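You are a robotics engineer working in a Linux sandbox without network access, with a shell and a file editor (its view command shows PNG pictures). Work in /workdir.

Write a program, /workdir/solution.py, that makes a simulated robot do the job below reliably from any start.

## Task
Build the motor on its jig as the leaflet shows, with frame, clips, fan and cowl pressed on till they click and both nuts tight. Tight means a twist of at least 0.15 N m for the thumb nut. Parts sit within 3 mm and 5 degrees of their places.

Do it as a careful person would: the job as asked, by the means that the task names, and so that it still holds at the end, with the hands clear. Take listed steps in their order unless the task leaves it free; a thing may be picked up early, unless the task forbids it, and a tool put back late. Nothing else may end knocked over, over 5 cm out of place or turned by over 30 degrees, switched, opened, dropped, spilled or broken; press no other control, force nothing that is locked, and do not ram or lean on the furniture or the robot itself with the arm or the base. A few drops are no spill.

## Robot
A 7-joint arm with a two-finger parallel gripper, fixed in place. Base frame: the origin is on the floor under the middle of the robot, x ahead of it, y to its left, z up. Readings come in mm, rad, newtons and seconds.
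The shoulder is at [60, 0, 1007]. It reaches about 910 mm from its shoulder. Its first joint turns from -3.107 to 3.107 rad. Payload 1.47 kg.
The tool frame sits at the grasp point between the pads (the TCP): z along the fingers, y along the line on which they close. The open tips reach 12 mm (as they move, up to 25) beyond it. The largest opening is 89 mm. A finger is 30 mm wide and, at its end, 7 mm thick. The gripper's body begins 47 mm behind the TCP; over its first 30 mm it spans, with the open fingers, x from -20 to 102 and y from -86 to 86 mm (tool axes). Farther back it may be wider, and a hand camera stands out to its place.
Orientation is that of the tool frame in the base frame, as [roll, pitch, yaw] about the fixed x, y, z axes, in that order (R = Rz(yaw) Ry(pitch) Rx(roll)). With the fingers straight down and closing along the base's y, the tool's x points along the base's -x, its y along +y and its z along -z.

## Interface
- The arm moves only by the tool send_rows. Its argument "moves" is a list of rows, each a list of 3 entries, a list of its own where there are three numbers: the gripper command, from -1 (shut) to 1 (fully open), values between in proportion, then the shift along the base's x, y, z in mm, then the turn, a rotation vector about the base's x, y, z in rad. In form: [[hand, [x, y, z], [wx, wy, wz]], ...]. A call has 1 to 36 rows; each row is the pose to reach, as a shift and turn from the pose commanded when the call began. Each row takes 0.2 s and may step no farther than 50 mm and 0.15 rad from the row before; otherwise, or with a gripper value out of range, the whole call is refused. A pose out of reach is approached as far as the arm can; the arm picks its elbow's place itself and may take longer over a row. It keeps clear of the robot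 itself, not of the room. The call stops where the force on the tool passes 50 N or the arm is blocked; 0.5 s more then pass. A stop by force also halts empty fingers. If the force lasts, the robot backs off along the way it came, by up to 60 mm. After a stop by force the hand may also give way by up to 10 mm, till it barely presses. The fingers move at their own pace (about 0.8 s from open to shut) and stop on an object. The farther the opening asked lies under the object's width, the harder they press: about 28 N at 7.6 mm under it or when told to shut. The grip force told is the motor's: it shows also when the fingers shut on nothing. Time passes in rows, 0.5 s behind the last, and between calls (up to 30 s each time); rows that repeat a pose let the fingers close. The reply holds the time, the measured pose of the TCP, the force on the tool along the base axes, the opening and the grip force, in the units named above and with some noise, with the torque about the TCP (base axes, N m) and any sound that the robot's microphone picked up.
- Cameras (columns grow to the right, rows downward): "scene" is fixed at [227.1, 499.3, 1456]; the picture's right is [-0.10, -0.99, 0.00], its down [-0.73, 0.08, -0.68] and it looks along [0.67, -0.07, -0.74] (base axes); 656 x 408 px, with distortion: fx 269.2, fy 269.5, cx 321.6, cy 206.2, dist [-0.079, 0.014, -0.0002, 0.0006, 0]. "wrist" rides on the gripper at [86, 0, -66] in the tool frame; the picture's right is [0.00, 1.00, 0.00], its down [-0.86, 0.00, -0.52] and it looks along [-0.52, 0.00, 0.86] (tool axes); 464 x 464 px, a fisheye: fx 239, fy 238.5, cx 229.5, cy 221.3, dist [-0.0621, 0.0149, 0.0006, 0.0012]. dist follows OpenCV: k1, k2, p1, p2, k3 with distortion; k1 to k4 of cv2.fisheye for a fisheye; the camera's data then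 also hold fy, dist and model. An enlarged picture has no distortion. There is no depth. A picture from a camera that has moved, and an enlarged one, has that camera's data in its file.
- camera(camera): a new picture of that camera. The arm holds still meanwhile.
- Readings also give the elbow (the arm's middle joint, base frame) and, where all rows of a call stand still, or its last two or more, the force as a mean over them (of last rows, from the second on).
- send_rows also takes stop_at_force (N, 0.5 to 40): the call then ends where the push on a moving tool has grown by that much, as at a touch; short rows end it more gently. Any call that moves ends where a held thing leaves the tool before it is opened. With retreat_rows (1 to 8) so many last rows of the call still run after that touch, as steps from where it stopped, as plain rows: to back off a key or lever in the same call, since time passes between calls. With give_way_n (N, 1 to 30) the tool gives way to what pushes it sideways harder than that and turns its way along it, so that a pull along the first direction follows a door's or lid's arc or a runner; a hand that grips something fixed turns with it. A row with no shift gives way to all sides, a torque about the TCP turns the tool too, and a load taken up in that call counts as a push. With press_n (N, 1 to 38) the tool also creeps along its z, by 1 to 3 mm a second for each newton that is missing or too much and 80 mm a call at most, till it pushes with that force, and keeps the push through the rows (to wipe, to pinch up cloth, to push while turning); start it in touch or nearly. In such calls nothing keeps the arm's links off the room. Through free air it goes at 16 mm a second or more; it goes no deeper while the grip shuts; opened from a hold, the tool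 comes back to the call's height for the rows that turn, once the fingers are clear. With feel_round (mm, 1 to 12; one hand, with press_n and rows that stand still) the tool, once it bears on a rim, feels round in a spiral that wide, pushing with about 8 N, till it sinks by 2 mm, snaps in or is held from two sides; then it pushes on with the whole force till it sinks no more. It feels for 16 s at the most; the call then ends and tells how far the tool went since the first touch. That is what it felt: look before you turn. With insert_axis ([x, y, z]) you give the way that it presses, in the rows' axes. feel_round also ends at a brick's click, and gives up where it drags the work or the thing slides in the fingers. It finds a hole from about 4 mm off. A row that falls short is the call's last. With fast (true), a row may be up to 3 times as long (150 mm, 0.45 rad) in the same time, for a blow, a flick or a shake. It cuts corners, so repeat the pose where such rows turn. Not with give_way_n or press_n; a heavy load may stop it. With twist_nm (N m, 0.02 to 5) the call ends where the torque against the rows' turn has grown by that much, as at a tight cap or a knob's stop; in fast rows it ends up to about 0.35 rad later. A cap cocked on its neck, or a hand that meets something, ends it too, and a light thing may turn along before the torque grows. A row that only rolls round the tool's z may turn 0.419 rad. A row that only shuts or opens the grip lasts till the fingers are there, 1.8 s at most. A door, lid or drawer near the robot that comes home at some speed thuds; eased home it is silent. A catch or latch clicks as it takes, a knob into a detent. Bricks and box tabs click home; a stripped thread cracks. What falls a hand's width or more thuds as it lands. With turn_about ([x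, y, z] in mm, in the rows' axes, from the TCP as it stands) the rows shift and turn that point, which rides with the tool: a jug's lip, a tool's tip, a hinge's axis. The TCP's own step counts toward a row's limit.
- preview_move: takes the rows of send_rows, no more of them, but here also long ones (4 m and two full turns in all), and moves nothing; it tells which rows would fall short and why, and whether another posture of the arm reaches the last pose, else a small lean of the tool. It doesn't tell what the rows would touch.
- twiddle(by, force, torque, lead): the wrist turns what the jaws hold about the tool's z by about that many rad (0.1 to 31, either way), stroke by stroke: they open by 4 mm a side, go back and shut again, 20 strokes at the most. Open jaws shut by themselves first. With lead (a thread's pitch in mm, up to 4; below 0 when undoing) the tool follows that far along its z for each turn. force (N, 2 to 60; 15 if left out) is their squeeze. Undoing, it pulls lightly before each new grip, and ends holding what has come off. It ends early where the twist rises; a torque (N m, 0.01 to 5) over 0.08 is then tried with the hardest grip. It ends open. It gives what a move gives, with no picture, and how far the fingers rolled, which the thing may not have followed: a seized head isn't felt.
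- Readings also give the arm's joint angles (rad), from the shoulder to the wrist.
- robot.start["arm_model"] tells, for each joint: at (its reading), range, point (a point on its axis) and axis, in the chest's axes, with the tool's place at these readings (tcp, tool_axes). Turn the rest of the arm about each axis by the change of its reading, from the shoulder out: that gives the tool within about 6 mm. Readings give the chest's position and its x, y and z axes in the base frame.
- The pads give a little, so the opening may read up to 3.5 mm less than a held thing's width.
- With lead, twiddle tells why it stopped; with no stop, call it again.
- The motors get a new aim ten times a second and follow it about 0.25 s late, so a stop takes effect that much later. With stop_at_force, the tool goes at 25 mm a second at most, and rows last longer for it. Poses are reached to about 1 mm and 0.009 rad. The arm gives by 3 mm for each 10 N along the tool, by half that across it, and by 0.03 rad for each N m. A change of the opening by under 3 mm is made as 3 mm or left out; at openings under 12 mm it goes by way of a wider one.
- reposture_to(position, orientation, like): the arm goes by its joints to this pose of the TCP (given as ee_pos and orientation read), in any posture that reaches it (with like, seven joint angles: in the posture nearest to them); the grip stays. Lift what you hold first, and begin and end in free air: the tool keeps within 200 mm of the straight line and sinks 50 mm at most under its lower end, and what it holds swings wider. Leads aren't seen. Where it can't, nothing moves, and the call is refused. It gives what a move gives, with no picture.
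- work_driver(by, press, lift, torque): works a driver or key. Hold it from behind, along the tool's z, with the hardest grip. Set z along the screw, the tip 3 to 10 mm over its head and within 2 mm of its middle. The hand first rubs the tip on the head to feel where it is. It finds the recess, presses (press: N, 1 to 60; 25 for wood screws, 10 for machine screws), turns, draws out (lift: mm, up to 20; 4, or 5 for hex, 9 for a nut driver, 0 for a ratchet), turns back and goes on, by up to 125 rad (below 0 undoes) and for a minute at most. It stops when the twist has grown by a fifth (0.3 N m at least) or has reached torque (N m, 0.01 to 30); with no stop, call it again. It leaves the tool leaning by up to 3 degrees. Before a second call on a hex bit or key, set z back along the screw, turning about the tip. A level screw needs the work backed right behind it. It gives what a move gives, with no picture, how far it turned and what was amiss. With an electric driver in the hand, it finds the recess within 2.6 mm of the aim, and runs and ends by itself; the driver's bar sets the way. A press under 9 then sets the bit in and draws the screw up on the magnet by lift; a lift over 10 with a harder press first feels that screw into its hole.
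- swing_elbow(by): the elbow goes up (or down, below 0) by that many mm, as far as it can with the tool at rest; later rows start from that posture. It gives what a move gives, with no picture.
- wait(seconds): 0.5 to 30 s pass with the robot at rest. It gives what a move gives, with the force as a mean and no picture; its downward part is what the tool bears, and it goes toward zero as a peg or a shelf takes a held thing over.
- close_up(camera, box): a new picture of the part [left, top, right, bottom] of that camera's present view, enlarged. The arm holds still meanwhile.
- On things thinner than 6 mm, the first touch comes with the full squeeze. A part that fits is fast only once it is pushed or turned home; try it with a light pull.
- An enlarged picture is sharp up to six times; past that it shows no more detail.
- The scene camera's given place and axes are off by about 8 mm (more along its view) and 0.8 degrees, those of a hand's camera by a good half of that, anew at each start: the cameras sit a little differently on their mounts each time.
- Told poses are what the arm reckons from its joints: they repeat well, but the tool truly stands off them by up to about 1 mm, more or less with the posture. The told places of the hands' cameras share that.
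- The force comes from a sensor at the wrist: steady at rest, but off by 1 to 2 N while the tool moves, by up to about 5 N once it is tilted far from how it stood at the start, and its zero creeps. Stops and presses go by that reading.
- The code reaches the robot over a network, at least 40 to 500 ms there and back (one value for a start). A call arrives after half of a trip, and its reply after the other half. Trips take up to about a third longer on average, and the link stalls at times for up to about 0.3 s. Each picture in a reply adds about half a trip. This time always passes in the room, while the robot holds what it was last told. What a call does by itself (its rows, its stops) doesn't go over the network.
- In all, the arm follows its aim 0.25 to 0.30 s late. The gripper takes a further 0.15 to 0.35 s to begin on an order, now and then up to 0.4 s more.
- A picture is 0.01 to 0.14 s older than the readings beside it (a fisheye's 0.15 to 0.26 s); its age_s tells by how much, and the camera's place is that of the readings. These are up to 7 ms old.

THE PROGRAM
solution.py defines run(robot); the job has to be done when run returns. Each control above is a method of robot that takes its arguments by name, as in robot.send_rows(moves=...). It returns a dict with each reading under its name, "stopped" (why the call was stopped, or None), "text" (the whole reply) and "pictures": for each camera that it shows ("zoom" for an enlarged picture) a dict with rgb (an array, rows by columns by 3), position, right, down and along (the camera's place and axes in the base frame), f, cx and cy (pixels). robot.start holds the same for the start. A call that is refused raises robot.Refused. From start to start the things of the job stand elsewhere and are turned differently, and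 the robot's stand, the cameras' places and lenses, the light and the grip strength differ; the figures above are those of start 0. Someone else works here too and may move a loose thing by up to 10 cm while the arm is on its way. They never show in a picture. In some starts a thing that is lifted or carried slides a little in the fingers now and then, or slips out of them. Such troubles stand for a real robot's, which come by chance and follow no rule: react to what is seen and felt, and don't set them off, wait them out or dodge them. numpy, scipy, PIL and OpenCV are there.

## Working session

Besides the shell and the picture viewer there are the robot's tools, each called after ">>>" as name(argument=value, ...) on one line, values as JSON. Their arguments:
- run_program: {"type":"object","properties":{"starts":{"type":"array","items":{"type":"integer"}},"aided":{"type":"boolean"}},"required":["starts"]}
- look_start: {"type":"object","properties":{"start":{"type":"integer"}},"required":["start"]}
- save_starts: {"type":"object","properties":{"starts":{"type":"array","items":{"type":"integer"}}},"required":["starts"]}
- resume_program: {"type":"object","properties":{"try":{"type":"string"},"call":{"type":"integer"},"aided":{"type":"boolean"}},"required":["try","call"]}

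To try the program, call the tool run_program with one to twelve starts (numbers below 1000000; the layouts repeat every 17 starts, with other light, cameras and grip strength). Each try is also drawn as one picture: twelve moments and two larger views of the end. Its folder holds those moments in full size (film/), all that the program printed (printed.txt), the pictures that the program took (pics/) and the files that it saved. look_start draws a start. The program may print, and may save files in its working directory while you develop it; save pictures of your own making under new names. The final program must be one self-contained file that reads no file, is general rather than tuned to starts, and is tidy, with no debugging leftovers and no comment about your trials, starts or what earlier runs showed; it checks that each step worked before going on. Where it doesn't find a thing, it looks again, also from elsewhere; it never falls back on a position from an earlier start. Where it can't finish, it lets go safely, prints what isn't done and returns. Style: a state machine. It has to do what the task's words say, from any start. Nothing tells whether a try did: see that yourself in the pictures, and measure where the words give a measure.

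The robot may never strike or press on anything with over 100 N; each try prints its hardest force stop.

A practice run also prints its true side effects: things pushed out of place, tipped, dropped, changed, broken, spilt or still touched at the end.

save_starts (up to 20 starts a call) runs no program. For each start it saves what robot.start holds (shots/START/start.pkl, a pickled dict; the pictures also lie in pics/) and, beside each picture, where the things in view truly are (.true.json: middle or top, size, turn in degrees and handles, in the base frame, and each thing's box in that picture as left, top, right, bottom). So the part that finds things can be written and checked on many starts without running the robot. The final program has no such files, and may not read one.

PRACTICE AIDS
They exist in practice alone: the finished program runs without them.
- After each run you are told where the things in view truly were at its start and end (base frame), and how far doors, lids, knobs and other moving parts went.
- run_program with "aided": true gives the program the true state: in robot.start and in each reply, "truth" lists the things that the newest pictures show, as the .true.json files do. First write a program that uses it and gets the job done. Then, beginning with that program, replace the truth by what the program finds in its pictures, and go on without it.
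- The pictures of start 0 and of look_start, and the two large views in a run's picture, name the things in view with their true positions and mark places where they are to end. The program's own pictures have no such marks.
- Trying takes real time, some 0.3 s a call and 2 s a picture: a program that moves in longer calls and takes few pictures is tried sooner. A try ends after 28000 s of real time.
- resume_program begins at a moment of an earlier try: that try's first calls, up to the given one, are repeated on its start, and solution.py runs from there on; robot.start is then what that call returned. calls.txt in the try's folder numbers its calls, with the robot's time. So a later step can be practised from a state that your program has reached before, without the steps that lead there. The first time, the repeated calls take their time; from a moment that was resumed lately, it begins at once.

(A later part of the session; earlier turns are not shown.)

```bash
cd /workdir; cat src/d_hand.py src/e_steps.py
```

```text
# ----------------------------------------------------------------------------------------- motion

WIDEST = 89.0
SPARE_REACH = 8.0


def bearing_of(position):
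    """The direction of a position from the shoulder."""
    return np.arctan2(position[1], position[0] - 60)


def wrist_turn(tool):
    """About how far the wrist is turned from its middle, where the camera faces away from the shoulder."""
    return wrap(yaw_of(tool) - bearing_of(tool[:3, 3]))


def path(start, end, stride, swing):
    """Poses from start to end in a straight line; the wrist turns the way that keeps it off its stops."""
    first = bearing_of(start[:3, 3]) + wrist_turn(start)
    turn = bearing_of(end[:3, 3]) + wrist_turn(end) - first
    level = pose(yaw=-first) @ start
    lean = turn_of(pose(yaw=-first - turn) @ end @ inverse(level))
    line = end[:3, 3] - start[:3, 3]
    count = int(np.ceil(max(np.linalg.norm(line) / stride, (abs(turn) + np.linalg.norm(lean)) / swing, 1e-6)))
    poses = []
    for share in np.arange(1, count + 1) / count:
        step = pose(yaw=first + share * turn, lean=share * lean) @ level
        step[:3, 3] = start[:3, 3] + share * line
        poses.append(step)
    return poses


class Hand:
    """The tool: where it is told to be (aim), where it is (pose), what it feels, hears and sees."""

    def __init__(self, robot):
        self.robot, self.command, self.sounds, self.fell_short = robot, 1.0, [], False
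        self.read(robot.start)
        self.aim = self.pose.copy()
        self.lens = robot.start["pictures"]["wrist"]
        self.on_tool = inverse(self.pose) @ View(self.lens, self.pose, self.width).told
        self.mount, self.bias = np.eye(4), np.zeros(3)
        model = robot.start["arm_model"]
        joints = np.array(model["point"])
        self.shoulder = joints[1] + robot.start["chest position"]
        self.arm_length = np.linalg.norm(joints[3] - joints[1]) + np.linalg.norm(joints[5] - joints[3])
        wrist = (np.array(model["tcp"]) - joints[5]) @ np.array(model["tool_axes"]).T
        self.hand_length, self.wrist_offset = wrist[2], np.linalg.norm(wrist[:2])

    def read(self, reply):
        self.reply = reply
        self.pose = pose(reply["ee_pos"], lean=Rotation.from_euler("xyz", reply["orientation"]).as_rotvec())
        self.force = np.array(reply["wrist_force"])
        self.width = reply["opening"]
        self.fell_short |= "out of reach" in reply["text"]
        self.sounds += [line for line in reply["text"].splitlines() if line.startswith("heard")]
        return reply

    @property
    def position(self):
        return self.pose[:3, 3]

    @property
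    def clicked(self):
        return any("snap" in sound or "click" in sound for sound in self.sounds)

    @property
    def tangled(self):
        """Whether the arm has strayed far from its usual posture."""
        _, _, upper_roll, _, lower_roll, wrist_bend, _ = self.reply["joint angles"]
        return (self.fell_short or abs(upper_roll) > 0.8 or abs(lower_roll) > 1.4 or wrist_bend < 0.1
                or tilt_of(self.pose) < 125 * DEG)

    def rows(self, poses):
        return [[self.command, (step[:3, 3] - self.aim[:3, 3]).tolist(), turn_of(step @ inverse(self.aim)).tolist()]
                for step in poses]

    def run(self, poses, **limits):
        """Sends poses as rows. True if the arm ran through them all."""
        while poses:
            count = 1
            while count < min(len(poses), 36) and np.linalg.norm(turn_of(poses[count] @ inverse(self.aim))) < 2.8:
                count += 1
            batch, poses = poses[:count], poses[count:]
            reply = self.read(self.robot.send_rows(moves=self.rows(batch), **limits))
            self.aim = batch[-1].copy()
            if reply["stopped"] or "out of reach" in reply["text"]:
                self.aim = self.pose.copy()
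                return False
        astray = inverse(self.aim) @ self.pose
        if np.linalg.norm(astray[:3, 3]) > 2.5 or np.linalg.norm(turn_of(astray)) > 0.02:
            self.aim = self.pose.copy()
        return True

    def move(self, *targets, width=None, stride=45.0, swing=0.14, rest=0, **limits):
        """Goes through the targets in straight lines and rests for some rows. True if it got there."""
        if width is not None:
            self.command = float(np.clip(2 * width / WIDEST - 1, -1, 1))
        poses = [self.aim]
        for target in targets:
            poses += path(poses[-1], target, stride, swing)
        return self.run(poses[1:] + [poses[-1]] * rest, **limits)

    def grip(self, width):
        self.move(width=width, rest=2)

    def settle(self, target, tolerance=0.5):
        """Brings the measured pose onto the target by aiming off."""
        for _ in range(3):
            miss = target @ inverse(self.pose)
            error = target[:3, 3] - self.position
            if np.linalg.norm(error[:2]) < tolerance and np.linalg.norm(turn_of(miss)) < 0.007:
                return
            aim = pose(self.aim[:3, 3] + 0.6 * error, lean=0.6 * turn_of(miss)) @ pose(lean=turn_of(self.aim))
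            self.move(shift(z=3) @ aim, aim, rest=3)

    def spare_reach(self, tool):
        """How much the arm is short of full stretch with the tool there."""
        line = carry(tool, (0, 0, -self.hand_length)) - self.shoulder
        along = line @ tool[:3, 2]
        return self.arm_length - np.hypot(along, np.linalg.norm(line - along * tool[:3, 2]) - self.wrist_offset)

    def drawn_in(self, tool):
        """The pose, drawn towards the robot as far as the arm needs it."""
        while self.spare_reach(tool) < SPARE_REACH:
            tool = shift(*-2 * heading(bearing_of(tool[:3, 3]))) @ tool
        return tool

    def straighten(self, target):
        """Goes to the target with the elbow up and the wrist off its stops."""
        bearing = bearing_of(target[:3, 3])
        self.read(self.robot.reposture_to(
            position=target[:3, 3].tolist(), orientation=Rotation.from_matrix(target[:3, :3]).as_euler("xyz").tolist(),
            like=[bearing, 0.0, 0.0, 1.8, 0.0, 1.3, -wrist_turn(target)]))
        self.aim, self.fell_short = self.pose.copy() if self.reply["stopped"] else target.copy(), False

    def eye_at(self, position, yaw, tilt=0.0):
        """The tool's pose that puts the camera at a position."""
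        tool = tool_pose((0, 0, 0), yaw, tilt)
        return shift(*(position - carry(tool, self.on_tool[:3, 3]))) @ tool

    def learn_mount(self, sightings, frame):
        """Finds the camera's true place on the hand from traced edges of one thing, and returns that thing's pose."""
        views = [view for view, _, _ in sightings]
        terms = np.vstack([np.c_[view.reading[:3, :3], np.eye(3)[:, :2]] for view in views])
        offsets = np.concatenate([view.told[:3, 3] - view.reading[:3, 3] for view in views])
        solved = np.linalg.lstsq(terms, offsets, rcond=None)[0]
        self.on_tool[:3, 3], self.bias = solved[:3], np.r_[solved[3:], 0]
        turn = pose(lean=turn_of(self.on_tool))

        def unpack(x):
            return inverse(turn) @ pose((x[0], x[1], 0), lean=x[2:5] / 200) @ turn, frame @ pose(x[5:8], x[8] / 100)

        def errors(x):
            mount, place = unpack(x)
            return np.concatenate([view.correct(mount, self.bias).misfit(place, edges, trace)
                                   for view, edges, trace in sightings])

        rough = least_squares(errors, np.zeros(9), loss="soft_l1").x
        self.mount, place = unpack(least_squares(errors, rough, loss="cauchy", f_scale=0.5).x)
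        return place

    def slide_mount(self, rise):
        """Corrects the camera's place along the hand, given that things are higher by rise than it showed."""
        turn = pose(lean=turn_of(self.on_tool))
        self.mount = inverse(turn) @ shift(z=-rise) @ turn @ self.mount

    def seen(self, picture):
        view = View(picture, self.pose.copy(), self.width).correct(self.mount, self.bias)
        view.reading = self.pose.copy()
        view.tool[:3, 3] = view.told[:3, 3] - self.bias - self.pose[:3, :3] @ self.on_tool[:3, 3]
        return view

    def look_wide(self):
        return self.seen(self.robot.camera(camera="wrist")["pictures"]["wrist"])

    def look(self, points, margin=0.0):
        """A close-up that takes in the points, with a margin around them."""
        local = carry(inverse(self.pose @ self.on_tool @ self.mount), np.atleast_2d(points))
        pixels = lens(self.lens, local)
        extra = margin * self.lens["f"] / np.linalg.norm(local, axis=1, keepdims=True)
        low, high = (pixels - extra).min(0), (pixels + extra).max(0)
        size = np.array(self.lens["rgb"].shape[1::-1])
        half = np.clip((high - low).max() / 2, size.min() / 12, size.min() / 3)
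        middle = np.clip((low + high) / 2, half, size - half)
        corners = [int(round(value)) for value in (*(middle - half), *(middle + half))]
        return self.seen(self.robot.close_up(camera="wrist", box=corners)["pictures"]["zoom"])


# ------------------------------------------------------------------------------------- the leaflet

@dataclass
class Step:
    """A part, its seat in the jig's frame, and how it is handled. Heights on the part count from its foot."""
    shape: Shape
    seat: np.ndarray
    span: float             # its width between the pads
    tips: float             # the height of the finger tips on it
    entry: float            # how far above its seat it begins to go in
    guide: Shape            # the thing to aim by
    side: float = 0.0       # where the camera stands when it goes in: 0 on the studs' line, PI / 2 behind the jig
    grip: tuple = (0, 0)    # the middle of the pads in its own x and y
    swivel: float = 0.0     # how far the fingers may be turned from square to it
    short: float = 0.0      # how far above its seat the fingers have to let go
    pusher: float = 0.0     # the opening at which the finger tips bear on its top
    clicks: bool = False

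    @property
    def near(self):
        """How far above its seat it may stop and still be surely in."""
        return self.short + max(4.0 if self.clicks else 2.0, 0.12 * self.entry)

    def hold(self, turn, tilt):
        """The tool's pose in the part's frame."""
        yaw = self.side - yaw_of(self.seat) + turn
        return tool_pose((*self.grip, self.tips + 3), yaw, tilt) @ shift(z=3 - tip_reach(self.span))


def both(make):
    return [make(pose()), make(pose(yaw=PI))]


STEPS = [
    Step(DRIVE_SHIELD, shift(), 58, 1, 10, JIG, pusher=30),
    Step(BEARING, shift(z=8), 26, 3, 6.5, DRIVE_SHIELD, short=4.3, pusher=10),
    Step(FRAME, shift(z=10), 58, 46, 14, DRIVE_SHIELD, pusher=46, clicks=True),
    *both(lambda turn: Step(MAGNET, turn @ shift(z=14), 13.2, 39, 56, FRAME, grip=(0, 17.8), short=18)),
    Step(ARMATURE, shift(z=-20), 20, 94, 90, FRAME),
    Step(BRUSH_PLATE, shift(z=70), 58, -1, 56, FRAME, swivel=20 * DEG, pusher=36),
    *both(lambda turn: Step(BRUSH, turn @ shift(0, 18, 76), 10, 7, 14, BRUSH_PLATE, PI / 2, (0, 8.5))),
    *both(lambda turn: Step(CLIP, turn @ shift(0, 20.5, 76), 19, 4, 14, BRUSH_PLATE, PI / 2, (0, 3), clicks=True)),
    *both(lambda turn: Step(SLEEVE, turn @ shift(STUD, 0, 76), 15, 3, 44, BRUSH_PLATE, pusher=9)),
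    Step(BEARING, shift(z=96), 26, 1, 30, ARMATURE, PI / 2, pusher=14),
    Step(FAN_SHIELD, shift(z=96), 58, 1, 30, BRUSH_PLATE, pusher=30),
    *both(lambda turn: Step(NUT, turn @ shift(STUD, 0, 108), 23, 2, 12, FAN_SHIELD, short=6)),
    Step(FAN, shift(z=110), 45, 4, 16, ARMATURE, pusher=11, clicks=True),
    Step(COWL, shift(z=108), 57.6, 3, 18, FAN_SHIELD, pusher=44, clicks=True)]


# ---------------------------------------------------------------------------- ways to take a part

@dataclass
class Grasp:
    """A way to take a part: its pose counted as the hold needs it, the tool's pose in its frame, the pads' span.

    With a rest, the part is only set down again, turned like that, and falls by drop as the fingers open.
    """
    cost: float
    pose: np.ndarray
    hold: np.ndarray
    span: float
    rest: np.ndarray = None
    drop: float = 0.0

    @property
    def tool(self):
        return self.pose @ self.hold


def fitting_grasps(step, part, floor, jig, reachable):
    """The holds with which the part can go straight onto the motor. The fingers stay above floor."""
    twins = np.arange(0, 2 * PI, part.shape.period or 15 * DEG)
    turns = {0.0, step.swivel, -step.swivel} | ({PI} if part.shape.period == 2 * PI else set())
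    for flip, twin, turn in product(part.shape.flips, twins, turns):
        frame = part.pose @ flip @ pose(yaw=twin)
        for tilt in np.arange(0, 37, 2) * DEG if tilt_of(frame) < 32 * DEG else ():
            hold = step.hold(turn, tilt)
            if reachable(frame @ hold):
                shallower = max(floor - underside(frame @ hold, step.span), 0)
                cost = tilt / DEG + shallower ** 2 + strain(jig @ step.seat @ hold)
                yield Grasp(cost, frame, shift(z=shallower) @ hold, step.span)
                break


def strain(tool):
    """A cost for how far the wrist has to turn."""
    twist = abs(wrist_turn(tool))
    return 1.5 * twist + 100 * max(twist - 140 * DEG, 0)


def contact(points):
    """How the pads would meet points given in the frame of the finger tips: the middle, the span and the length."""
    x, y, z = points[(abs(points[:, 0]) < 15) & (points[:, 2] < 0)].T
    firm = (abs(x) < 14) & (z < -1.2)
    patches = [np.c_[x, y, z][firm & (side > side.max(initial=-99) - 0.2)] for side in (y, -y)]
    if min(map(len, patches)) < 3:
        return None
    first, second = (patch.mean(0) for patch in patches)
    if np.linalg.norm((first - second)[::2]) > 2.5:
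        return None
    return (first + second) / 2, np.ptp(y), min(np.linalg.norm(np.ptp(patch, axis=0)) for patch in patches)


def turning_grasps(part, floor):
    """The holds from above with which the part, however it lies, can be set down again, upright if possible."""
    shape = part.shape
    for flip, side, tilt in product(shape.flips, range(4), np.arange(-120, 211, 5) * DEG):
        frame = part.pose @ flip
        round_here = shape is FRAME and tilt_of(frame) > PI / 4 or not shape.period
        yaw = side * PI / 2 + round_here * np.arctan2(frame[2, 1], frame[2, 0])
        tips = frame @ tool_pose(shape.centre, yaw, tilt)
        if tips[2, 2] > -0.85:
            continue
        tips[2, 3] = max(tips[2, 3] - 8, floor + tips[2, 3] - underside(tips @ shift(z=-tip_reach(20)), 20))
        points, forward = carry(inverse(tips) @ frame, shape.skin), heading(yaw_of(tips))
        for along in np.arange(-36, 37, 2.0):
            found = contact(points - along * forward @ tips[:3, :3])
            if found is None or found[1] > WIDEST - 12:
                continue
            middle, span, length = found
            pads = shift(*along * forward) @ tips @ shift(y=middle[1])
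            tool = pads @ shift(z=-tip_reach(span))
            hold = inverse(frame) @ shift(z=max(floor - underside(tool, span), 0)) @ tool
            lever = np.linalg.norm(carry(pads, middle * [1, 0, 1]) - carry(frame, shape.centre))
            cost = 30 + max(12 - length, 0) + lever * len(shape.skin) / 6000 / length
            for quarters in (-1, 0, 1, 2):
                slant = tilt - quarters * PI / 2
                if -31 * DEG < slant < 81 * DEG and clearance(hold, span + 10, shape.cloud) > 1.5:
                    rest = leaning(y=90 * quarters) @ pose(yaw=-yaw)
                    drop = max(carry(rest, shape.cloud)[:, 2].min() - underside(rest @ hold, span), 0)
                    detour = 0 if quarters == 0 else 25 if slant > PI / 4 else 60
                    effort = detour + 1.5 * drop + 0.3 * drop ** 2 + 0.05 * abs(slant) / DEG
                    yield Grasp(cost + effort, frame, hold, span, rest, drop)
```

```bash
cd /workdir; sed -n 1,330p src/f_job.py
```

```text
# ---------------------------------------------------------------------------------- state machine

JIG_HEIGHT = 34.0       # of its boss over the bench
LEAFLET = np.array([[x, 172 + 0.25 * z, z - JIG_HEIGHT] for x in range(-240, 251, 10) for z in range(0, 300, 10)])
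OUTLOOKS = np.array([(x, y * turn - 30, -JIG_HEIGHT) for x, turn in ((345, 1), (115, -1), (-115, 1), (-345, -1))
                     for y in (-120, 0, 120)])
WORK_AREA = np.array([(x, y, -JIG_HEIGHT) for x in range(-380, 381, 20) for y in range(-150, 131, 20)])
NUT_TORQUE = 0.22       # N m
MOST_SETBACKS = 10      # in one step


class Job:
    """Each state is a method that returns the next state."""

    def __init__(self, robot):
        self.hand = Hand(robot)
        self.jig = self.palette = None
        self.loose, self.built, self.holders = [], [], []
        self.first_sights = []                      # for each outlook, the bench's plan before any part was moved
        self.first_places = []                      # the parts as they stood then
        self.part = self.last_seen = None           # the part in work, and the place to look for it
        self.grasp = self.held = None               # how it is taken, and its pose in the tool's frame
        self.goal = None                            # the part's seat as measured
        self.presses = self.setbacks = 0
        self.trouble = ""

    @property
    def step(self):
        return STEPS[len(self.built)]

    @property
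    def bench(self):
        return self.jig.pose[2, 3] - JIG_HEIGHT

    @property
    def motor(self):
        return [self.jig, *self.built]

    @property
    def top(self):
        """The height of the motor's top so far."""
        return max(thing.pose[2, 3] + thing.shape.height for thing in self.motor)

    def unwind(self):
        """Lifts the hand high, draws it in and brings the arm back to its usual posture."""
        hand, bearing = self.hand, bearing_of(self.hand.position)
        home = tool_pose([60, 0, self.bench + 360] + 430 * heading(bearing), bearing)
        high = hand.drawn_in(shift(z=max(self.bench + 230 - hand.aim[2, 3], 0)) @ hand.aim)
        hand.move(high, shift(*(home - high)[:3, 3]) @ high, stride=30)
        hand.straighten(home)

    def travel(self, target, **how):
        """Goes up, across over everything in the way, and down to the target."""
        hand = self.hand
        for _ in range(2):
            if hand.tangled:
                self.unwind()
            top = max(hand.aim[2, 3], target[2, 3], self.bench + 215)
            ways = [hand.drawn_in(shift(z=top - end[2, 3]) @ end) for end in (hand.aim, target)]
            if hand.move(*ways, target, **how):
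                return
            if not hand.fell_short:
                break
        raise Trouble("the arm was held up on its way")

    def obstacles(self, but=None):
        """Points on everything that stands on the bench."""
        clouds = [thing.cloud for thing in self.motor + self.loose + self.holders if thing is not but]
        return np.vstack(clouds + [carry(self.jig.pose, LEAFLET)])

    def ferry(self, *targets):
        """Carries the part gently through the targets, and no higher than the things on the way call for."""
        hand, shape, points = self.hand, self.step.shape, self.obstacles()
        cloud = carry(self.held, shape.cloud)

        def lowest(tool):
            tool = shift(z=self.bench + 25 - min(carry(tool, cloud)[:, 2].min(), underside(tool, hand.width))) @ tool
            near, load = points[np.linalg.norm(points[:, :2] - tool[:2, 3], axis=1) < 320], carry(tool, cloud)
            beneath = near[cKDTree(load[:, :2]).query(near[:, :2], distance_upper_bound=14)[0] < 14]
            tool = shift(z=max(beneath[:, 2].max(initial=0) + 8 - load[:, 2].min(), 0)) @ tool
            while clearance(tool, hand.width, near) < 6:
                tool = shift(z=6) @ tool
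            return tool[2, 3]

        poses = [hand.aim]
        for target in targets:
            poses += path(poses[-1], target, 16, 0.1)
        heights = maximum_filter1d([lowest(tool) for tool in poses], 3)
        ways = [hand.drawn_in(shift(z=height - tool[2, 3]) @ tool) for tool, height in zip(poses, heights)]
        if not hand.move(*ways, targets[-1], stride=20, rest=4):
            raise Trouble(f"the {shape.name} was lost or held up on the way")

    # ------------------------------------------------------------------------- getting its bearings

    def find_jig(self):
        """Looks around ahead of the robot for the jig, at any height that a bench may have."""
        hand = self.hand
        high = max(hand.position[2], 1080.0)
        hand.move(shift(z=high - hand.position[2]) @ hand.aim, width=WIDEST)
        for bearing in np.array([25, 0, 50, -25, -50]) * DEG:
            hand.straighten(tool_pose([60, 0, high] + 430 * heading(bearing), bearing))
            hand.move(rest=2)
            view = hand.look_wide()
            guesses = []
            for drop in 250 * 1.05 ** np.arange(17):
                plan = Plan(view, pose(view.eye - [0, 0, drop]), drop, 3.0)
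                guesses += plan.search(JIG, 25, yaws_of(JIG, 3.0), count=2)
            guesses.sort(key=lambda guess: -guess.score)
            fits = [fit([view], guess, (5, 5, 15, 0.003, 0.003, 0.2), reach=4) for guess in guesses[:6]]
            for guess in sorted(fits, key=lambda guess: -guess.score)[:2]:
                if guess.score > 0.5:
                    eye = guess.pose[:3, 3] + [0, 0, 300]
                    hand.move(hand.eye_at(eye, bearing_of(eye)), rest=2)
                    self.jig = self.jig_in(hand.look(guess.pose[:3, 3], 130), guess, 25)
                    if self.jig.score > 0.6:
                        if self.jig.pose[:3, 1] @ heading(bearing_of(eye)) < 0:
                            self.jig.pose = self.jig.pose @ pose(yaw=PI)
                        return self.calibrate
        raise Trouble("the jig is nowhere to be seen")

    @staticmethod
    def jig_in(view, guess, doubt):
        """The jig as one view shows it, within doubt of the guess."""
        near = seek(view, guess, (doubt, doubt, doubt, 0, 0, 0.15 * doubt * DEG), step=doubt / 10)
        return fit([view], near, (5, 5, 8, 0.01, 0.01, 0.1), reach=3)

    def calibrate(self):
        """Views the jig from all round to learn how the camera sits on the hand and how it renders colours."""
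        hand, centre = self.hand, self.jig.pose[:3, 3]
        sightings = []
        for turn, slant, distance in ((110, 25, 240), (40, 40, 230), (-30, 10, 250), (-110, 35, 230), (-60, 42, 200),
                                      (10, 20, 200)):
            yaw = bearing_of(centre) + turn * DEG
            eye = centre + distance * (np.sin(slant * DEG) * heading(yaw) + [0, 0, np.cos(slant * DEG)])
            self.travel(hand.eye_at(eye, yaw), rest=4)
            view = hand.look(carry(self.jig.pose, JIG.rims[:, :3]), 8)
            jig = self.jig_in(view, self.jig, 14)
            if jig.score > 0.5:
                edges = view.edges_of(jig)
                sightings.append((view, edges, view.trace(jig.pose, edges, 2.5)))
        if len(sightings) < 4:
            raise Trouble("the jig does not show clearly enough to calibrate the camera")
        self.jig.pose = hand.learn_mount(sightings, upright(self.jig.pose))

        def tint(spots):
            return np.median(np.vstack([view.tints(carry(self.jig.pose, spots), [self.jig]) for view, _, _ in sightings]), 0)

        self.palette = Palette(tint(JIG.spots(-25, -5)), tint(JIG.spots(8, 20) - [0, 0, 9]))
        return self.touch_jig

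    def touch_jig(self):
        """Feels for the jig's height, which tells how far along the hand the camera sits."""
        hand, boss = self.hand, self.jig.pose[:3, 3]
        self.travel(tool_pose(boss + [0, 0, 45], yaw_of(self.jig.pose)), width=30)
        if hand.move(shift(z=-35) @ hand.aim, stride=3, stop_at_force=3):
            raise Trouble("the jig is not at the height where it was seen")
        rise = hand.position[2] - tip_reach(hand.width) - boss[2]
        hand.slide_mount(rise)
        self.jig.pose = shift(z=rise) @ self.jig.pose
        return self.survey

    # ----------------------------------------------------------------------------- finding the parts

    def overlook(self, spot, height, margin, aside=0.0):
        """A view down on a spot and a margin round it, from a height over the bench."""
        hand, bearing, points = self.hand, bearing_of(spot), self.obstacles()
        eye, tilt = np.r_[spot[:2], self.bench + height] + 60 * heading(bearing) + aside * heading(bearing + PI / 2), 0.0
        while (hand.spare_reach(hand.eye_at(eye, bearing, tilt)) < 2 * SPARE_REACH
               or clearance(hand.eye_at(eye, bearing, tilt), WIDEST, points) < 15):
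            eye, tilt = eye - 15 * heading(bearing), tilt + 3 * DEG
        self.travel(hand.eye_at(eye, bearing, tilt), width=WIDEST, rest=3)
        return hand.look(spot, margin)

    def survey(self):
        """Searches the whole bench for standing parts whose places are not known, each time from elsewhere."""
        missing = [step.shape for step in STEPS[len(self.built):]]
        for thing in self.loose:
            missing.remove(thing.shape)
        aside = 35 * bool(self.first_sights) * heading(2.4 * self.setbacks)
        finds, plans = [], []
        for spot in carry(self.jig.pose, OUTLOOKS) + aside:
            view = self.overlook(spot, 370, 150)
            finds += candidates(view, spot, 200, self.palette, dict.fromkeys(missing))
            plans.append(Plan(view, pose(spot), 240, 1.5, self.palette))
        found = sort_out(finds, missing, self.motor + self.loose)
        self.loose += found
        self.holders += [Thing(HOLDERS[thing.shape], pose((*thing.pose[:2, 3], self.bench), yaw_of(self.jig.pose)))
                         for thing in found if thing.shape in STORED]
        if not self.first_sights:
            self.first_sights, self.first_places = plans, [replace(thing) for thing in found]
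            self.last_seen = self.jig.middle
        return self.choose

    def search(self):
        """Looks for the part wherever the bench has changed, beginning near where it last was."""
        shape, tried = self.step.shape, []
        for first in sorted(self.first_sights, key=lambda plan: gap(plan.frame, pose(self.last_seen))):
            plan = Plan(self.overlook(first.frame[:3, 3], 370, 150), first.frame, 240, 1.5, self.palette)
            for spot in plan.newcomers(first, self.first_places, self.built + self.loose, shape):
                if all(np.linalg.norm(spot - other) > 0.4 * shape.size + 5 for other in tried):
                    tried.append(spot)
                    if self.examine(spot):
                        return self.choose
        return self.survey

    def examine(self, spot):
        """Takes a close look at a spot from two sides. If the part is there, it is noted among the loose ones."""
        shape = self.step.shape
        views = [self.overlook(spot, 290, 1.3 * shape.size + 18, aside) for aside in (0, 110 * (-1) ** self.setbacks)]
        others = [thing for thing in self.motor + self.loose if gap(thing.pose, pose(spot)) < 220]
        thing = identify(views, shape, spot, others)
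        if thing.score < 0.45 or any(other.holds(thing.cloud, -1.0).mean() > 0.03 for other in others):
            return False
        thing.pose = min((thing.pose @ flip for flip in shape.flips), key=tilt_of)
        if tilt_of(thing.pose) < 3 * DEG:
            thing.pose, thing.stray = upright(thing.pose), False
        if abs(thing.bottom - self.bench) < 2:
            thing.pose = shift(z=self.bench - thing.bottom) @ thing.pose
        self.loose.append(thing)
        return True

    # --------------------------------------------------------------------------------- taking a part

    def reachable(self, tool):
        return self.hand.spare_reach(tool) > SPARE_REACH

    def plan_grasp(self, part):
        """The best way to take a part: for the motor if that can be done, or else to set it down in a better way."""
        stored = not part.stray and abs(part.bottom - self.bench - STORED.get(part.shape, -99)) < 2
        floor, points = part.bottom - 9 * stored, self.obstacles(part)
        points = points[(points[:, 2] > floor + 1) & (np.linalg.norm((points - part.middle)[:, :2], axis=1) < 260)]
        points = points[~part.holds(points, 1.0)]

        def best_of(grasps, best):
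            for grasp in sorted(grasps, key=lambda grasp: grasp.cost):
                if grasp.cost < best.cost and self.reachable(grasp.tool):
                    room = clearance(grasp.tool, grasp.span + 12, points)
                    if room < -12:
                        continue
                    grasp.cost += strain(grasp.tool) + 2 * max(8 - room, 0) + 25 * max(-room, 0) + 40 * (1 - part.score)
                    best = min(best, grasp, key=lambda grasp: grasp.cost)
            return best

        best = best_of(fitting_grasps(self.step, part, floor, self.jig.pose, self.reachable), Grasp(np.inf, None, None, 0))
        return best if stored or best.cost < 60 else best_of(turning_grasps(part, floor), best)

    def choose(self):
        """Picks the handiest of the loose parts that the step calls for."""
        plans = [(self.plan_grasp(thing), thing) for thing in self.loose if thing.shape is self.step.shape]
        plans = [plan for plan in plans if plan[0].hold is not None]
        if not plans or self.setbacks > MOST_SETBACKS:
            raise Trouble(f"no {self.step.shape.name} is to be had")
        self.grasp, self.part = min(plans, key=lambda plan: plan[0].cost)
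        self.part.pose, self.last_seen = self.grasp.pose, self.part.middle
        return self.approach

    @property
    def hover(self):
        """The tool's pose on the part, drawn back until the finger tips are clear of it."""
        hold = self.grasp.hold
        return hold @ shift(z=carry(inverse(hold), self.step.shape.cloud)[:, 2].min() - tip_reach(self.grasp.span) - 14)

    def approach(self):
        """Hovers over the part and measures it from there."""
        hand, part = self.hand, self.part
        self.travel(hand.drawn_in(part.pose @ self.hover), width=self.grasp.span + 12, rest=4)
        for _ in range(2):
            seen = locate(hand.look(part.bounds, 8), part, 6)
            if seen.score < (0.4 if part.stray else 0.6):
                raise Trouble(f"the {part.shape.name} is not where it was")
            moved, part.pose = gap(seen.pose, part.pose), seen.pose if part.stray else upright(seen.pose)
            hand.settle(part.pose @ self.hover, 0.8)
            if moved < 3:
                break
        return self.pick

    def pick(self):
        """Goes down on the part, grips it and lifts it."""
        hand, part, grasp = self.hand, self.part, self.grasp
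        grasp.pose = part.pose
        hand.move(shift(*(grasp.tool[:3, 3] - hand.position)) @ hand.aim, stride=5, rest=2, stop_at_force=6)
        if np.linalg.norm(hand.position - grasp.tool[:3, 3]) > 2.5:
            raise Trouble(f"the fingers met something on their way to the {part.shape.name}")
        hand.grip(0)
        if not -4.5 < hand.width - grasp.span < 2.5:
            raise Trouble(f"the fingers did not close on the {part.shape.name}")
        self.held = shift(y=-(inverse(hand.pose) @ grasp.tool)[1, 3]) @ inverse(hand.pose) @ part.pose
        self.loose.remove(part)
        if not hand.move(shift(z=45 if part.shape is ARMATURE else 15) @ hand.aim, stride=8):
            raise Trouble(f"the {part.shape.name} did not come up with the fingers")
        return self.bring if grasp.rest is None else self.set_down

    def free_place(self):
        """A pose on the bench for the held part in its new rest, where the hand has room now and to take it again.

        The armature can only be stood up in its stand.
        """
        hand, shape, grasp, points = self.hand, self.step.shape, self.grasp, self.obstacles()
        lying = shift(*-carry(grasp.rest, shape.centre)[:2], -carry(grasp.rest, shape.cloud)[:, 2].min()) @ grasp.rest
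        stands, steep = tilt_of(grasp.rest) < PI / 4, tilt_of(grasp.rest @ grasp.hold) < 135 * DEG
        spots = carry(self.jig.pose, WORK_AREA)
        if shape is ARMATURE and stands:
            spots = np.array([carry(thing.pose, (0, 0, STORED[shape]))
                              for thing in self.holders if thing.shape is HOLDERS[shape]])
        room = cKDTree(points[:, :2]).query(spots[:, :2])[0] - shape.radius
        costs = (np.maximum(70 - room, 0) + 0.1 * abs(np.linalg.norm(spots - hand.shoulder, axis=1) - 600)
                 + 0.05 * np.linalg.norm(spots - hand.position, axis=1))
        best = np.inf, None
        for cost, spot in sorted(zip(costs, spots), key=lambda entry: entry[0])[:60]:
            for turn in np.array([60, 80, 100, -60, -80, -100] if steep else range(-120, 121, 30)) * DEG:
                place = pose(spot, bearing_of(spot) + turn) @ lying
                tool = shift(z=grasp.drop) @ place @ grasp.hold
                over_work_area = abs(carry(inverse(self.jig.pose) @ tool, (0, 0, -200))[0]) < 430
                if cost > best[0] or not self.reachable(tool) or not (over_work_area or shape is ARMATURE):
                    continue
                towards_top = np.arctan2(place[1, 2], place[0, 2]) if abs(place[2, 2]) < 0.7 else yaw_of(tool)
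                again = tool_pose(spot + [0, 0, shape.size + 10], towards_top, -20 * DEG * (not stands))
                now, later = (clearance(each, grasp.span + 12, points) for each in (tool, again))
                total = (cost + max(35 - now, 0) + 5 * abs(turn - wrist_turn(hand.pose)) + strain(again)
                         + 2 * max(12 - later, 0) + 60 * (not self.reachable(again)))
                if now > 6 and total < best[0]:
                    best = total, place
        if best[1] is None:
            raise Trouble(f"there is no room to set the {shape.name} down")
        return best[1]

    def set_down(self):
        """Turns the part to its new rest and sets it down, to take it anew."""
        hand, shape, grasp = self.hand, self.step.shape, self.grasp
        self.goal = self.free_place()
```

```bash
cd /workdir; sed -n 330,600p src/f_job.py; cat dev/t_dev.py
```

```text
        self.goal = self.free_place()
        depth = 42 if shape is ARMATURE else 0
        over = shift(z=grasp.drop + depth + 12) @ self.goal @ inverse(self.held)
        self.ferry(tool_pose(over[:3, 3], yaw_of(over)), over)
        self.measure_held()
        start = shift(z=grasp.drop + depth + 6) @ self.goal @ inverse(self.held)
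        hand.move(start, stride=10, rest=3)
        hand.settle(start, 0.8)
        hand.move(shift(z=grasp.drop - 1.5 - self.above_goal) @ hand.aim, stride=2 + depth / 20, rest=1, stop_at_force=4)
        if self.holding and self.above_goal > grasp.drop + 10:
            hand.move(rest=2, press_n=10, feel_round=5, insert_axis=[0, 0, -1])
        if not self.holding or self.above_goal > grasp.drop + 10:
            raise Trouble(f"the {shape.name} could not be set down")
        self.let_go()
        self.loose.append(Thing(shape, self.goal, stray=tilt_of(self.goal) > PI / 4))
        self.setbacks += 1
        return self.choose

    def let_go(self):
        """Opens the fingers and draws them back from the part."""
        hand, self.held = self.hand, None
        hand.grip(self.grasp.span + 10)
        hand.move(shift(z=2) @ hand.aim @ inverse(self.grasp.hold) @ self.hover, stride=8)

    # -------------------------------------------------------------------------------- fitting a part

    @property
    def held_thing(self):
        return Thing(self.step.shape, self.hand.pose @ self.held, stray=self.grasp.rest is not None)

    @property
    def above_goal(self):
        return self.held_thing.pose[2, 3] - self.goal[2, 3]

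    def measure_held(self, slide=4.0, swing=6 * DEG):
        """Measures how the part sits in the fingers, where it may have slid and swung by so much."""
        view = self.hand.look(self.held_thing.bounds, 3 + slide)
        pivot = view.tool @ shift(z=tip_reach(self.grasp.span) - 5)
        thing = self.held_thing.moved(view.tool @ self.held)
        slack = np.array([0.7, 0.4, 0.4, 0.007, 0.015, 0.02 if thing.shape.period or thing.stray else 1e-5])
        seen = fit([view], thing, slack, pivot=pivot)
        if seen.score < 0.85:
            slid = fit([view], seek(view, thing, (5, 0.8, slide, 0, swing, 0), pivot=pivot), 2 * slack, pivot=pivot)
            seen = slid if slid.score > seen.score + 0.12 else seen
        if seen.score < (0.3 if thing.stray else 0.45):
            raise Trouble(f"the {thing.shape.name} does not show in the fingers")
        self.held = inverse(view.tool) @ seen.pose

    def base_of(self, guide):
        """The jig's frame as a thing that sits on it tells."""
        if guide is self.jig:
            return guide.pose
        base = guide.pose @ inverse(STEPS[self.built.index(guide)].seat)
        return base if guide.shape.period else pose(base[:3, 3], yaw_of(self.jig.pose))

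    def bring(self):
        """Carries the part to the jig, to where the camera sees both the part and its seat, and measures them."""
        hand, step = self.hand, self.step
        guide = next(thing for thing in self.motor if thing.shape is step.guide)
        seat = self.base_of(guide) @ step.seat
        rise = max(step.entry + 14, self.top + 8 - seat[2, 3])
        aside = -45 * heading(yaw_of(seat @ inverse(self.held)))
        self.ferry(shift(*aside[:2], rise) @ seat @ inverse(self.held))
        self.measure_held()
        view = hand.look(guide.bounds, 4)
        screens = [thing for thing in self.motor if thing is not guide] + [self.held_thing]
        seen = locate(view, guide, 1.5, screens, turn=1.5 * DEG)
        if seen.score > 0.4:
            guide.pose = pose((view.reading - view.tool + seen.pose)[:3, 3], yaw_of(seen.pose))
        self.goal = self.base_of(guide) @ step.seat
        return self.insert

    def insert(self):
        """Lowers the part into its seat, feeling round for it if need be."""
        hand, step = self.hand, self.step
        start = shift(z=step.entry + 4) @ self.goal @ inverse(self.held)
        if not hand.move(shift(z=hand.aim[2, 3] - start[2, 3]) @ start, start, stride=25, rest=3):
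            raise Trouble(f"the {step.shape.name} did not get over its seat")
        hand.settle(start)
        hand.sounds.clear()
        self.presses = 0
        hand.move(shift(z=step.short - 1.5 - self.above_goal) @ hand.aim, stride=4, rest=1, stop_at_force=5)
        if self.holding and self.above_goal > step.near:
            hand.move(rest=2, press_n=10, feel_round=3, insert_axis=[0, 0, -1])
        if self.holding and step.clicks and not hand.clicked:
            hand.move(shift(z=-8 - self.above_goal) @ hand.aim, stride=1, rest=2, stop_at_force=15)
        if self.holding and self.above_goal > step.near:
            raise Trouble(f"the {step.shape.name} does not go in")
        return self.release

    def release(self):
        """Lets go and draws the fingers up."""
        hand, step = self.hand, self.step
        self.held = None
        hand.grip(self.grasp.span + 8)
        hand.move(shift(z=max(step.entry - step.short, step.shape.height - step.tips) + 12) @ hand.aim, stride=10)
        return self.press if step.clicks and not hand.clicked else self.check

    def press(self):
        """Pushes the part home with the finger tips."""
        hand, step = self.hand, self.step
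        self.presses += 1
        top = step.shape.height if step.shape is ARMATURE else step.shape.face.top
        x, y, z = carry(self.goal, (*step.grip, top))
        touch = tool_pose((x, y, z + tip_reach(step.pusher)), yaw_of(self.jig.pose) + step.side)
        clear = shift(z=max(step.entry, self.top - z, step.shape.height - top) + 10) @ touch
        hand.move(shift(z=max(hand.aim[2, 3] - clear[2, 3], 0)) @ clear, clear, width=step.pusher, rest=3)
        hand.move(shift(z=-2) @ touch, stride=4, stop_at_force=4)
        for force in (24, 36) if step.clicks else (10,):
            if not hand.clicked:
                hand.move(rest=10, press_n=force)
        hand.move(shift(z=clear[2, 3] - hand.aim[2, 3]) @ hand.aim, stride=10)
        return self.check

    def inspect(self, thing, yaw):
        """A thing on the jig as two close-ups show it, one aslant from yaw and one from straight above."""
        hand, top = self.hand, max(self.top, thing.pose[2, 3] + thing.shape.height)
        views = []
        for aside in (80, 0):
            eye = np.r_[thing.middle[:2], max(top + 105, thing.middle[2] + 130)] + aside * heading(yaw)
            tool = hand.eye_at(eye, yaw)
            hand.move(shift(z=max(tool[2, 3] - hand.aim[2, 3], 0)) @ hand.aim)
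            hand.move(tool, width=WIDEST, rest=4)
            views.append(hand.look(thing.bounds, 8))
        turns = thing.shape.period > 0
        near = seek(views[1], thing, (2.4, 2.4, 0, 0, 0, 3 * DEG * turns), self.motor)
        near = seek(views[0], near, (0, 0, 8, 0, 0, 0), self.motor)
        fits = [fit(views, start, (2, 2, 3, 0.02, 0.02, 0.05 * turns + 1e-5), self.motor) for start in (thing, near)]
        return max(fits, key=lambda seen: seen.score)

    def check(self):
        """Sees whether the part sits where it belongs, from another side if need be."""
        step, name = self.step, self.step.shape.name
        for side in (0, 90, 45):
            seen = self.inspect(Thing(step.shape, self.goal), yaw_of(self.jig.pose) + side * DEG)
            if seen.score > 0.5:
                break
        self.part, self.last_seen = seen, seen.middle
        if step.clicks and self.hand.clicked:
            self.part = seen if seen.score > 0.5 else Thing(step.shape, self.goal)
            return self.count_in
        if seen.score < 0.35:
            self.examine(self.goal[:3, 3])
            raise Trouble(f"the {name} does not show in its seat")
        if step.shape is NUT:
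            return self.fasten
        if seen.pose[2, 3] - self.goal[2, 3] < 2.5 and not step.clicks:
            return self.count_in
        if self.presses < 2:
            return self.press
        self.loose.append(seen.moved(upright(seen.pose)))
        raise Trouble(f"the {name} does not go home")

    def fasten(self):
        """Grips the nut upright and runs it down its stud, stroke by stroke, until it is tight."""
        hand, step, nut = self.hand, self.step, self.part
        for _ in range(8):
            grip = tool_pose(nut.pose[:3, 3] + [0, 0, 6.5 + tip_reach(step.span)], yaw_of(self.jig.pose))
            hand.move(shift(z=max(hand.aim[2, 3] - grip[2, 3], 0)) @ grip, width=step.span + 12, rest=2)
            hand.move(grip, stride=15, rest=2)
            hand.settle(grip)
            reply = hand.read(hand.robot.twiddle(by=16, force=20, torque=NUT_TORQUE, lead=0.9))
            hand.aim = hand.pose.copy()
            hand.grip(step.span + 12)
            view = hand.look(nut.bounds, 8)
            seen = fit([view], seek(view, nut, (0.8, 0.8, 4, 0, 0, 0), step=0.4), (0.3, 0.3, 3, 0.01, 0.01, 1e-5))
            if seen.score < 0.5:
                raise Trouble("the nut does not show on its stud")
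            nut.pose = upright(seen.pose)
            if "torque asked" in reply["text"] and nut.pose[2, 3] < self.goal[2, 3] + 1.8:
                hand.move(shift(z=30) @ hand.aim, stride=10)
                return self.count_in
        raise Trouble("the nut does not get tight")

    def count_in(self):
        """Notes the part as fitted and goes on to the next step."""
        self.built.append(Thing(self.part.shape, pose((*self.part.pose[:2, 3], self.goal[2, 3]), yaw_of(self.part.pose))))
        self.part, self.setbacks = None, 0
        return self.choose if len(self.built) < len(STEPS) else self.withdraw

    # ---------------------------------------------------------------------------- setbacks and ending

    @property
    def holding(self):
        return self.held is not None and self.hand.width > self.grasp.span - 6

    def advance(self, state):
        """Runs one state and returns the next."""
        try:
            return state()
        except (Trouble, self.hand.robot.Refused) as trouble:
            self.setbacks += 1
            self.trouble = str(trouble)
            self.hand.aim = self.hand.pose.copy()
            if state == self.withdraw or self.setbacks > MOST_SETBACKS + 2:
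                return None if state == self.withdraw else self.withdraw
            if self.holding and (state == self.recover or self.setbacks % 3 == 0 or self.setbacks > MOST_SETBACKS):
                return self.put_back
            if self.setbacks > MOST_SETBACKS:
                return self.withdraw
            return self.recover if self.first_sights else self.find_jig

    def recover(self):
        """Goes on with the part if the fingers still have it, or else looks for it."""
        hand = self.hand
        if self.held is not None:
            hand.grip(0)
            if hand.width > 4:
                self.grasp.span = hand.width
                if hand.tangled:
                    self.unwind()
                self.measure_held(0.35 * self.step.shape.height + 2, 14 * DEG)
                return self.bring if self.grasp.rest is None else self.set_down
            self.last_seen, self.held = hand.position.copy(), None
        hand.grip(hand.width + 8)
        self.loose = [thing for thing in self.loose if thing is not self.part]
        return self.choose if self.accounted_for else self.search

    @property
    def accounted_for(self):
        """Whether the places of all loose parts of this step's kind are known."""
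        shape = self.step.shape
        return sum(thing.shape is shape for thing in self.loose) >= sum(s.shape is shape for s in STEPS[len(self.built):])

    def put_back(self):
        """Sets the part down where it was taken from."""
        hand, place = self.hand, self.grasp.tool
        self.ferry(shift(z=50) @ place)
        hand.move(place, stride=4, rest=1, stop_at_force=5)
        self.let_go()
        self.last_seen = hand.position.copy()
        return self.search if self.setbacks <= MOST_SETBACKS else self.withdraw

    def withdraw(self):
        """Opens the fingers, lifts the hand clear and says what is left undone."""
        hand = self.hand
        undone = [step.shape.name for step in STEPS[len(self.built):]]
        print(f"Not done: {', '.join(undone)} ({self.trouble})." if undone else "The motor is built.")
        hand.grip(hand.width + 8)
        hand.move(shift(z=120) @ hand.aim if self.jig is None else
                  hand.drawn_in(shift(z=max(self.bench + 320 - hand.aim[2, 3], 0)) @ hand.aim), stride=25, rest=2)


def run(robot):
    job = Job(robot)
    state = job.find_jig
    while state:
        state = job.advance(state)




# ===== dev harness =====
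import pickle, time, json, os, traceback, io
np.set_printoptions(precision=2,suppress=True,linewidth=170)
_SH={k:v for k,v in list(globals().items()) if isinstance(v,Shape)}
class _P(pickle.Pickler):
    def persistent_id(s,o):
        if isinstance(o,Shape): return [k for k,v in _SH.items() if v is o][0]
        if isinstance(o,_Proxy) or isinstance(o,Plan): return 'ROBOT'
    def reducer_override(s,o):
        if type(o).__name__ in ('Thing','Hand','Palette','Job','View','Grasp','DropJob') and not isinstance(o,type):
            return (dict,([('__cls',type(o).__name__.replace('Drop','')),('d',o.__dict__)],))
        return NotImplemented
def _dump(o,f):
    with open(f,'wb') as h: _P(h).dump(o)
def _load(f,robot):
    class U(pickle.Unpickler):
        def persistent_load(s,k): return robot if k=='ROBOT' else _SH[k]
    memo={}
    def fix(o):
        if isinstance(o,dict) and '__cls' in o:
            if id(o) not in memo:
                c=globals()[o['__cls']]; n=c.__new__(c); memo[id(o)]=n
                n.__dict__.update({k:fix(v) for k,v in o['d'].items()})
            return memo[id(o)]
        if isinstance(o,list): return [fix(x) for x in o]
        if isinstance(o,tuple): return tuple(fix(x) for x in o)
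        return o
    root=U(open(f,'rb')).load()
    return fix(root)
_LOG=None
def log(*a):
    print(*a,file=_LOG,flush=True)
class _Proxy:
    def __init__(s,r): s.r=r; s.n=0; s.start=r.start; s.Refused=r.Refused; s.job=None
    def __getattr__(s,name):
        f=getattr(s.r,name)
        def g(**kw):
            s.n+=1
            rep=f(**kw)
            if 'ee_pos' in rep and name not in('camera','close_up'):
                k={a:b for a,b in kw.items() if a not in('moves','like','orientation','position')}
                p=np.array(rep['ee_pos'])
                if s.job and s.job.jig and s.job.palette: p=carry(inverse(s.job.jig.pose),p)
                known=('time_s','ee_pos','orientation','wrist_force','moment','opening','grasp_force','joint angles','elbow','chest','joints allow','mean force')
                extra=[l for l in rep['text'].splitlines() if not l.startswith(known)]
                extra=[l[:17] if l.startswith('stopped in row') and 'as much as was asked' in l else l for l in extra]
                k={a[:4]:b for a,b in k.items()}
                log(f"   #{s.n} {name if name!='send_rows' else len(kw['moves'])} {k or ''} t{rep['time_s']:.0f} p{p.round(1)} F{np.array(rep['wrist_force'])} w{rep['opening']}",*extra)
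            return rep
        return g
_fit=fit; _R=None; _quiet=[False]; _cnt=[0]; _scores=[]
def fit(views,thing,slack,screens=(),pivot=None,reach=1.2):
    r=_fit(views,thing,slack,screens,pivot,reach)
    _scores.append(round(r.score,2))
    if not _quiet[0]:
      job=_R.job
      for v in views:
        _cnt[0]+=1
        im=cv2.resize(v.picture['rgb'][...,::-1],None,fx=1.5,fy=1.5,interpolation=cv2.INTER_CUBIC)
        im=(np.clip(im/np.percentile(im,99.5),0,1)**0.75*255).astype(np.uint8).copy()
        e=v.edges_of(r,screens)
        for p in (v.project(carry(r.pose,e[:,:3])) if len(e) else []): cv2.circle(im,(int((p[0]+.5)*1.5),int((p[1]+.5)*1.5)),1,(0,0,255),-1)
        nm=f"ov/{_R.n:04d}_{_cnt[0]%10}_{r.shape.name.replace(' ','')[:8]}.jpg"; cv2.imwrite(nm,im)
      L=inverse(job.jig.pose)@r.pose
      log(f"   fit {nm[3:-4]} s{r.score:.2f} n{len(e)} J{L[:3,3]} yaw{yaw_of(L)/DEG:.1f} up{L[:2,2]/DEG}")
    return r
_identify=identify
def identify(views,shape,spot,screens):
    q=_quiet[0]; _quiet[0]=True; t=time.time(); n=len(_scores); r=_identify(views,shape,spot,screens); _quiet[0]=False
    log(f"   identify at {carry(inverse(_R.job.jig.pose),spot)} {time.time()-t:.0f}s",sorted(_scores[n:])[::-1][:8],f'tilt {tilt_of(r.pose)/DEG:.0f} bottom {r.bottom-_R.job.bench:.1f}')
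    fit(views,r,[1e-4]*6,screens); _quiet[0]=q
    return r
_seen=Hand.seen
def _seen2(self,picture):
    v=_seen(self,picture)
    if self.robot.job.palette: pickle.dump(dict(picture=picture,tool=v.tool,width=v.width,reading=v.reading,mount=self.mount,bias=self.bias),open(f'views/{self.robot.n:04d}.pkl','wb'))
    return v
Hand.seen=_seen2
class DropJob(Job):
    k=None; armed=False
    @property
    def step(self): return STEPS[self.k or 0]
    @property
    def accounted_for(self): return sum(t.shape is self.step.shape for t in self.loose)>=sum(s.shape is self.step.shape for s in STEPS)
    def choose(self):
        if self.k is None:
            if not self.todo: return None
            self.k=self.todo.pop(0); self.armed=True; self.setbacks=0; self.n0=_R.n
            self.rng=np.random.default_rng(int(abs(self.jig.pose[0,3])*1e4)+self.k+len(self.todo))
        if not self.armed:
            others=[t for t in self.loose[:-1] if t.shape is self.step.shape]
            for t in others: t.score=-9
        try: return Job.choose(self)
        finally:
            for t in self.loose: t.score=max(t.score,0.8)
    def bring(self):
        hand=self.hand
        if self.armed:
            self.armed=False; r=self.rng
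            to=self.jig.pose[:3,3]-hand.position; to[2]=0
            T=shift(*to/np.linalg.norm(to)*r.uniform(10,50))@hand.aim
            T=T@pose(lean=(r.uniform(-.35,.35),r.choice([.45,-.45]) if hand.spare_reach(T)>100 else .3,0))
            self.ferry(shift(z=30)@T); hand.grip(hand.width+25); hand.move(shift(z=60)@hand.aim); hand.move(width=0,rest=4)
            raise Trouble('test drop')
        self.measure_held()
        print(f'OK {self.step.shape.name} calls {self.n0}-{_R.n} setbacks {self.setbacks}')
        self.ferry(shift(z=50)@self.grasp.tool); hand.move(self.grasp.tool,stride=4,rest=1,stop_at_force=5); self.let_go()
        self.loose.append(self.part); self.k=None
        return self.choose
    def withdraw(self):
        print(f'FAILED {self.step.shape.name} calls {self.n0}-{_R.n}: {self.trouble}'); self.hand.grip(self.hand.width+8); self.held=None; self.k=None
        return self.choose
    def survey(self):
        if self.first_sights: self.trouble='not found'; return self.withdraw
        return Job.survey(self)
def run(robot):
    global _LOG,_R
    _LOG=open('log.txt','w')
    for d in('ov','views','st'): os.makedirs(d,exist_ok=True)
    cfg=json.load(open('/workdir/dev/cfg.json'))
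    _R=R=_Proxy(robot)
    if robot.start['time_s']>1:
        job,name,R.n=_load(cfg['state'],R); state=getattr(job,cfg.get('goto') or name)
        print('replay off by',job.hand.position-robot.start['ee_pos']); job.hand.read(robot.start); job.hand.aim=job.hand.pose.copy()
        if os.path.exists('/workdir/dev/hook.py'): exec(open('/workdir/dev/hook.py').read())
    else:
        job=Job(R); state=job.find_jig
    if cfg.get('drops'): job.__class__=DropJob; job.todo=list(cfg['drops'])
    R.job=job; t0=time.time(); last=None
    while state:
        name=state.__name__
        if name in('choose','check','set_down'): _dump((job,name,R.n),f'st/{R.n:04d}_{len(job.built)}_{name}.pkl')
        if len(job.built)>=cfg.get('until',99) and name=='choose': break
        log(f"== {len(job.built)} {job.step.shape.name if len(job.built)<len(STEPS) else ''} {name} call {R.n} real {time.time()-t0:.0f}")
        _quiet[0]=name in('find_jig','calibrate','survey','search')
        sb=job.setbacks; job.trouble_before=job.trouble; job.trouble=''
        held=None if job.held is None else job.held.copy()
        try: state=job.advance(state) if hasattr(job,'advance') else state()
        except Exception as e:
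            log(traceback.format_exc()[-900:]); print('EXC',name,repr(e)); break
        if not job.trouble: job.trouble=job.trouble_before
        else:
            log('!! SETBACK',name,job.trouble); print(f'setback step {len(job.built)} {name} call {R.n}: {job.trouble}')
        if name=='calibrate': log('cal',_scores[-8:])
        if name=='touch_jig': log('jig',job.jig.pose[:3,3],yaw_of(job.jig.pose)/DEG,'mount',job.hand.mount[:3,3],turn_of(job.hand.mount)/DEG)
        if name in('survey',): log(' | '.join(f"{t.shape.name[:7]} {t.score:.2f} {t.middle[:2].round()}" for t in job.loose))
        if name=='choose' and state==job.approach:
            log('   joints',np.array(job.hand.reply['joint angles']))
            g=job.grasp; T=g.tool; log(f"   grasp at {T[:3,3]} wrist {wrist_turn(T)/DEG:.0f} tilt {180-tilt_of(T)/DEG:.0f} room {clearance(T,g.span+12,job.obstacles(job.part)):.0f} cost {g.cost:.0f} span {g.span:.1f}"+('' if g.rest is None else f" TURN to {tilt_of(g.rest)/DEG:.0f} slant {180-tilt_of(g.rest@g.hold)/DEG:.0f} drop {g.drop:.1f}"))
        if name=='bring' and held is not None and job.held is not None:
            c=(*job.step.grip,job.step.tips+3); log('   slip',carry(job.held,c)-carry(held,c),turn_of(job.held@inverse(held))/DEG)
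    print('built',len(job.built),'real',round(time.time()-t0))
```

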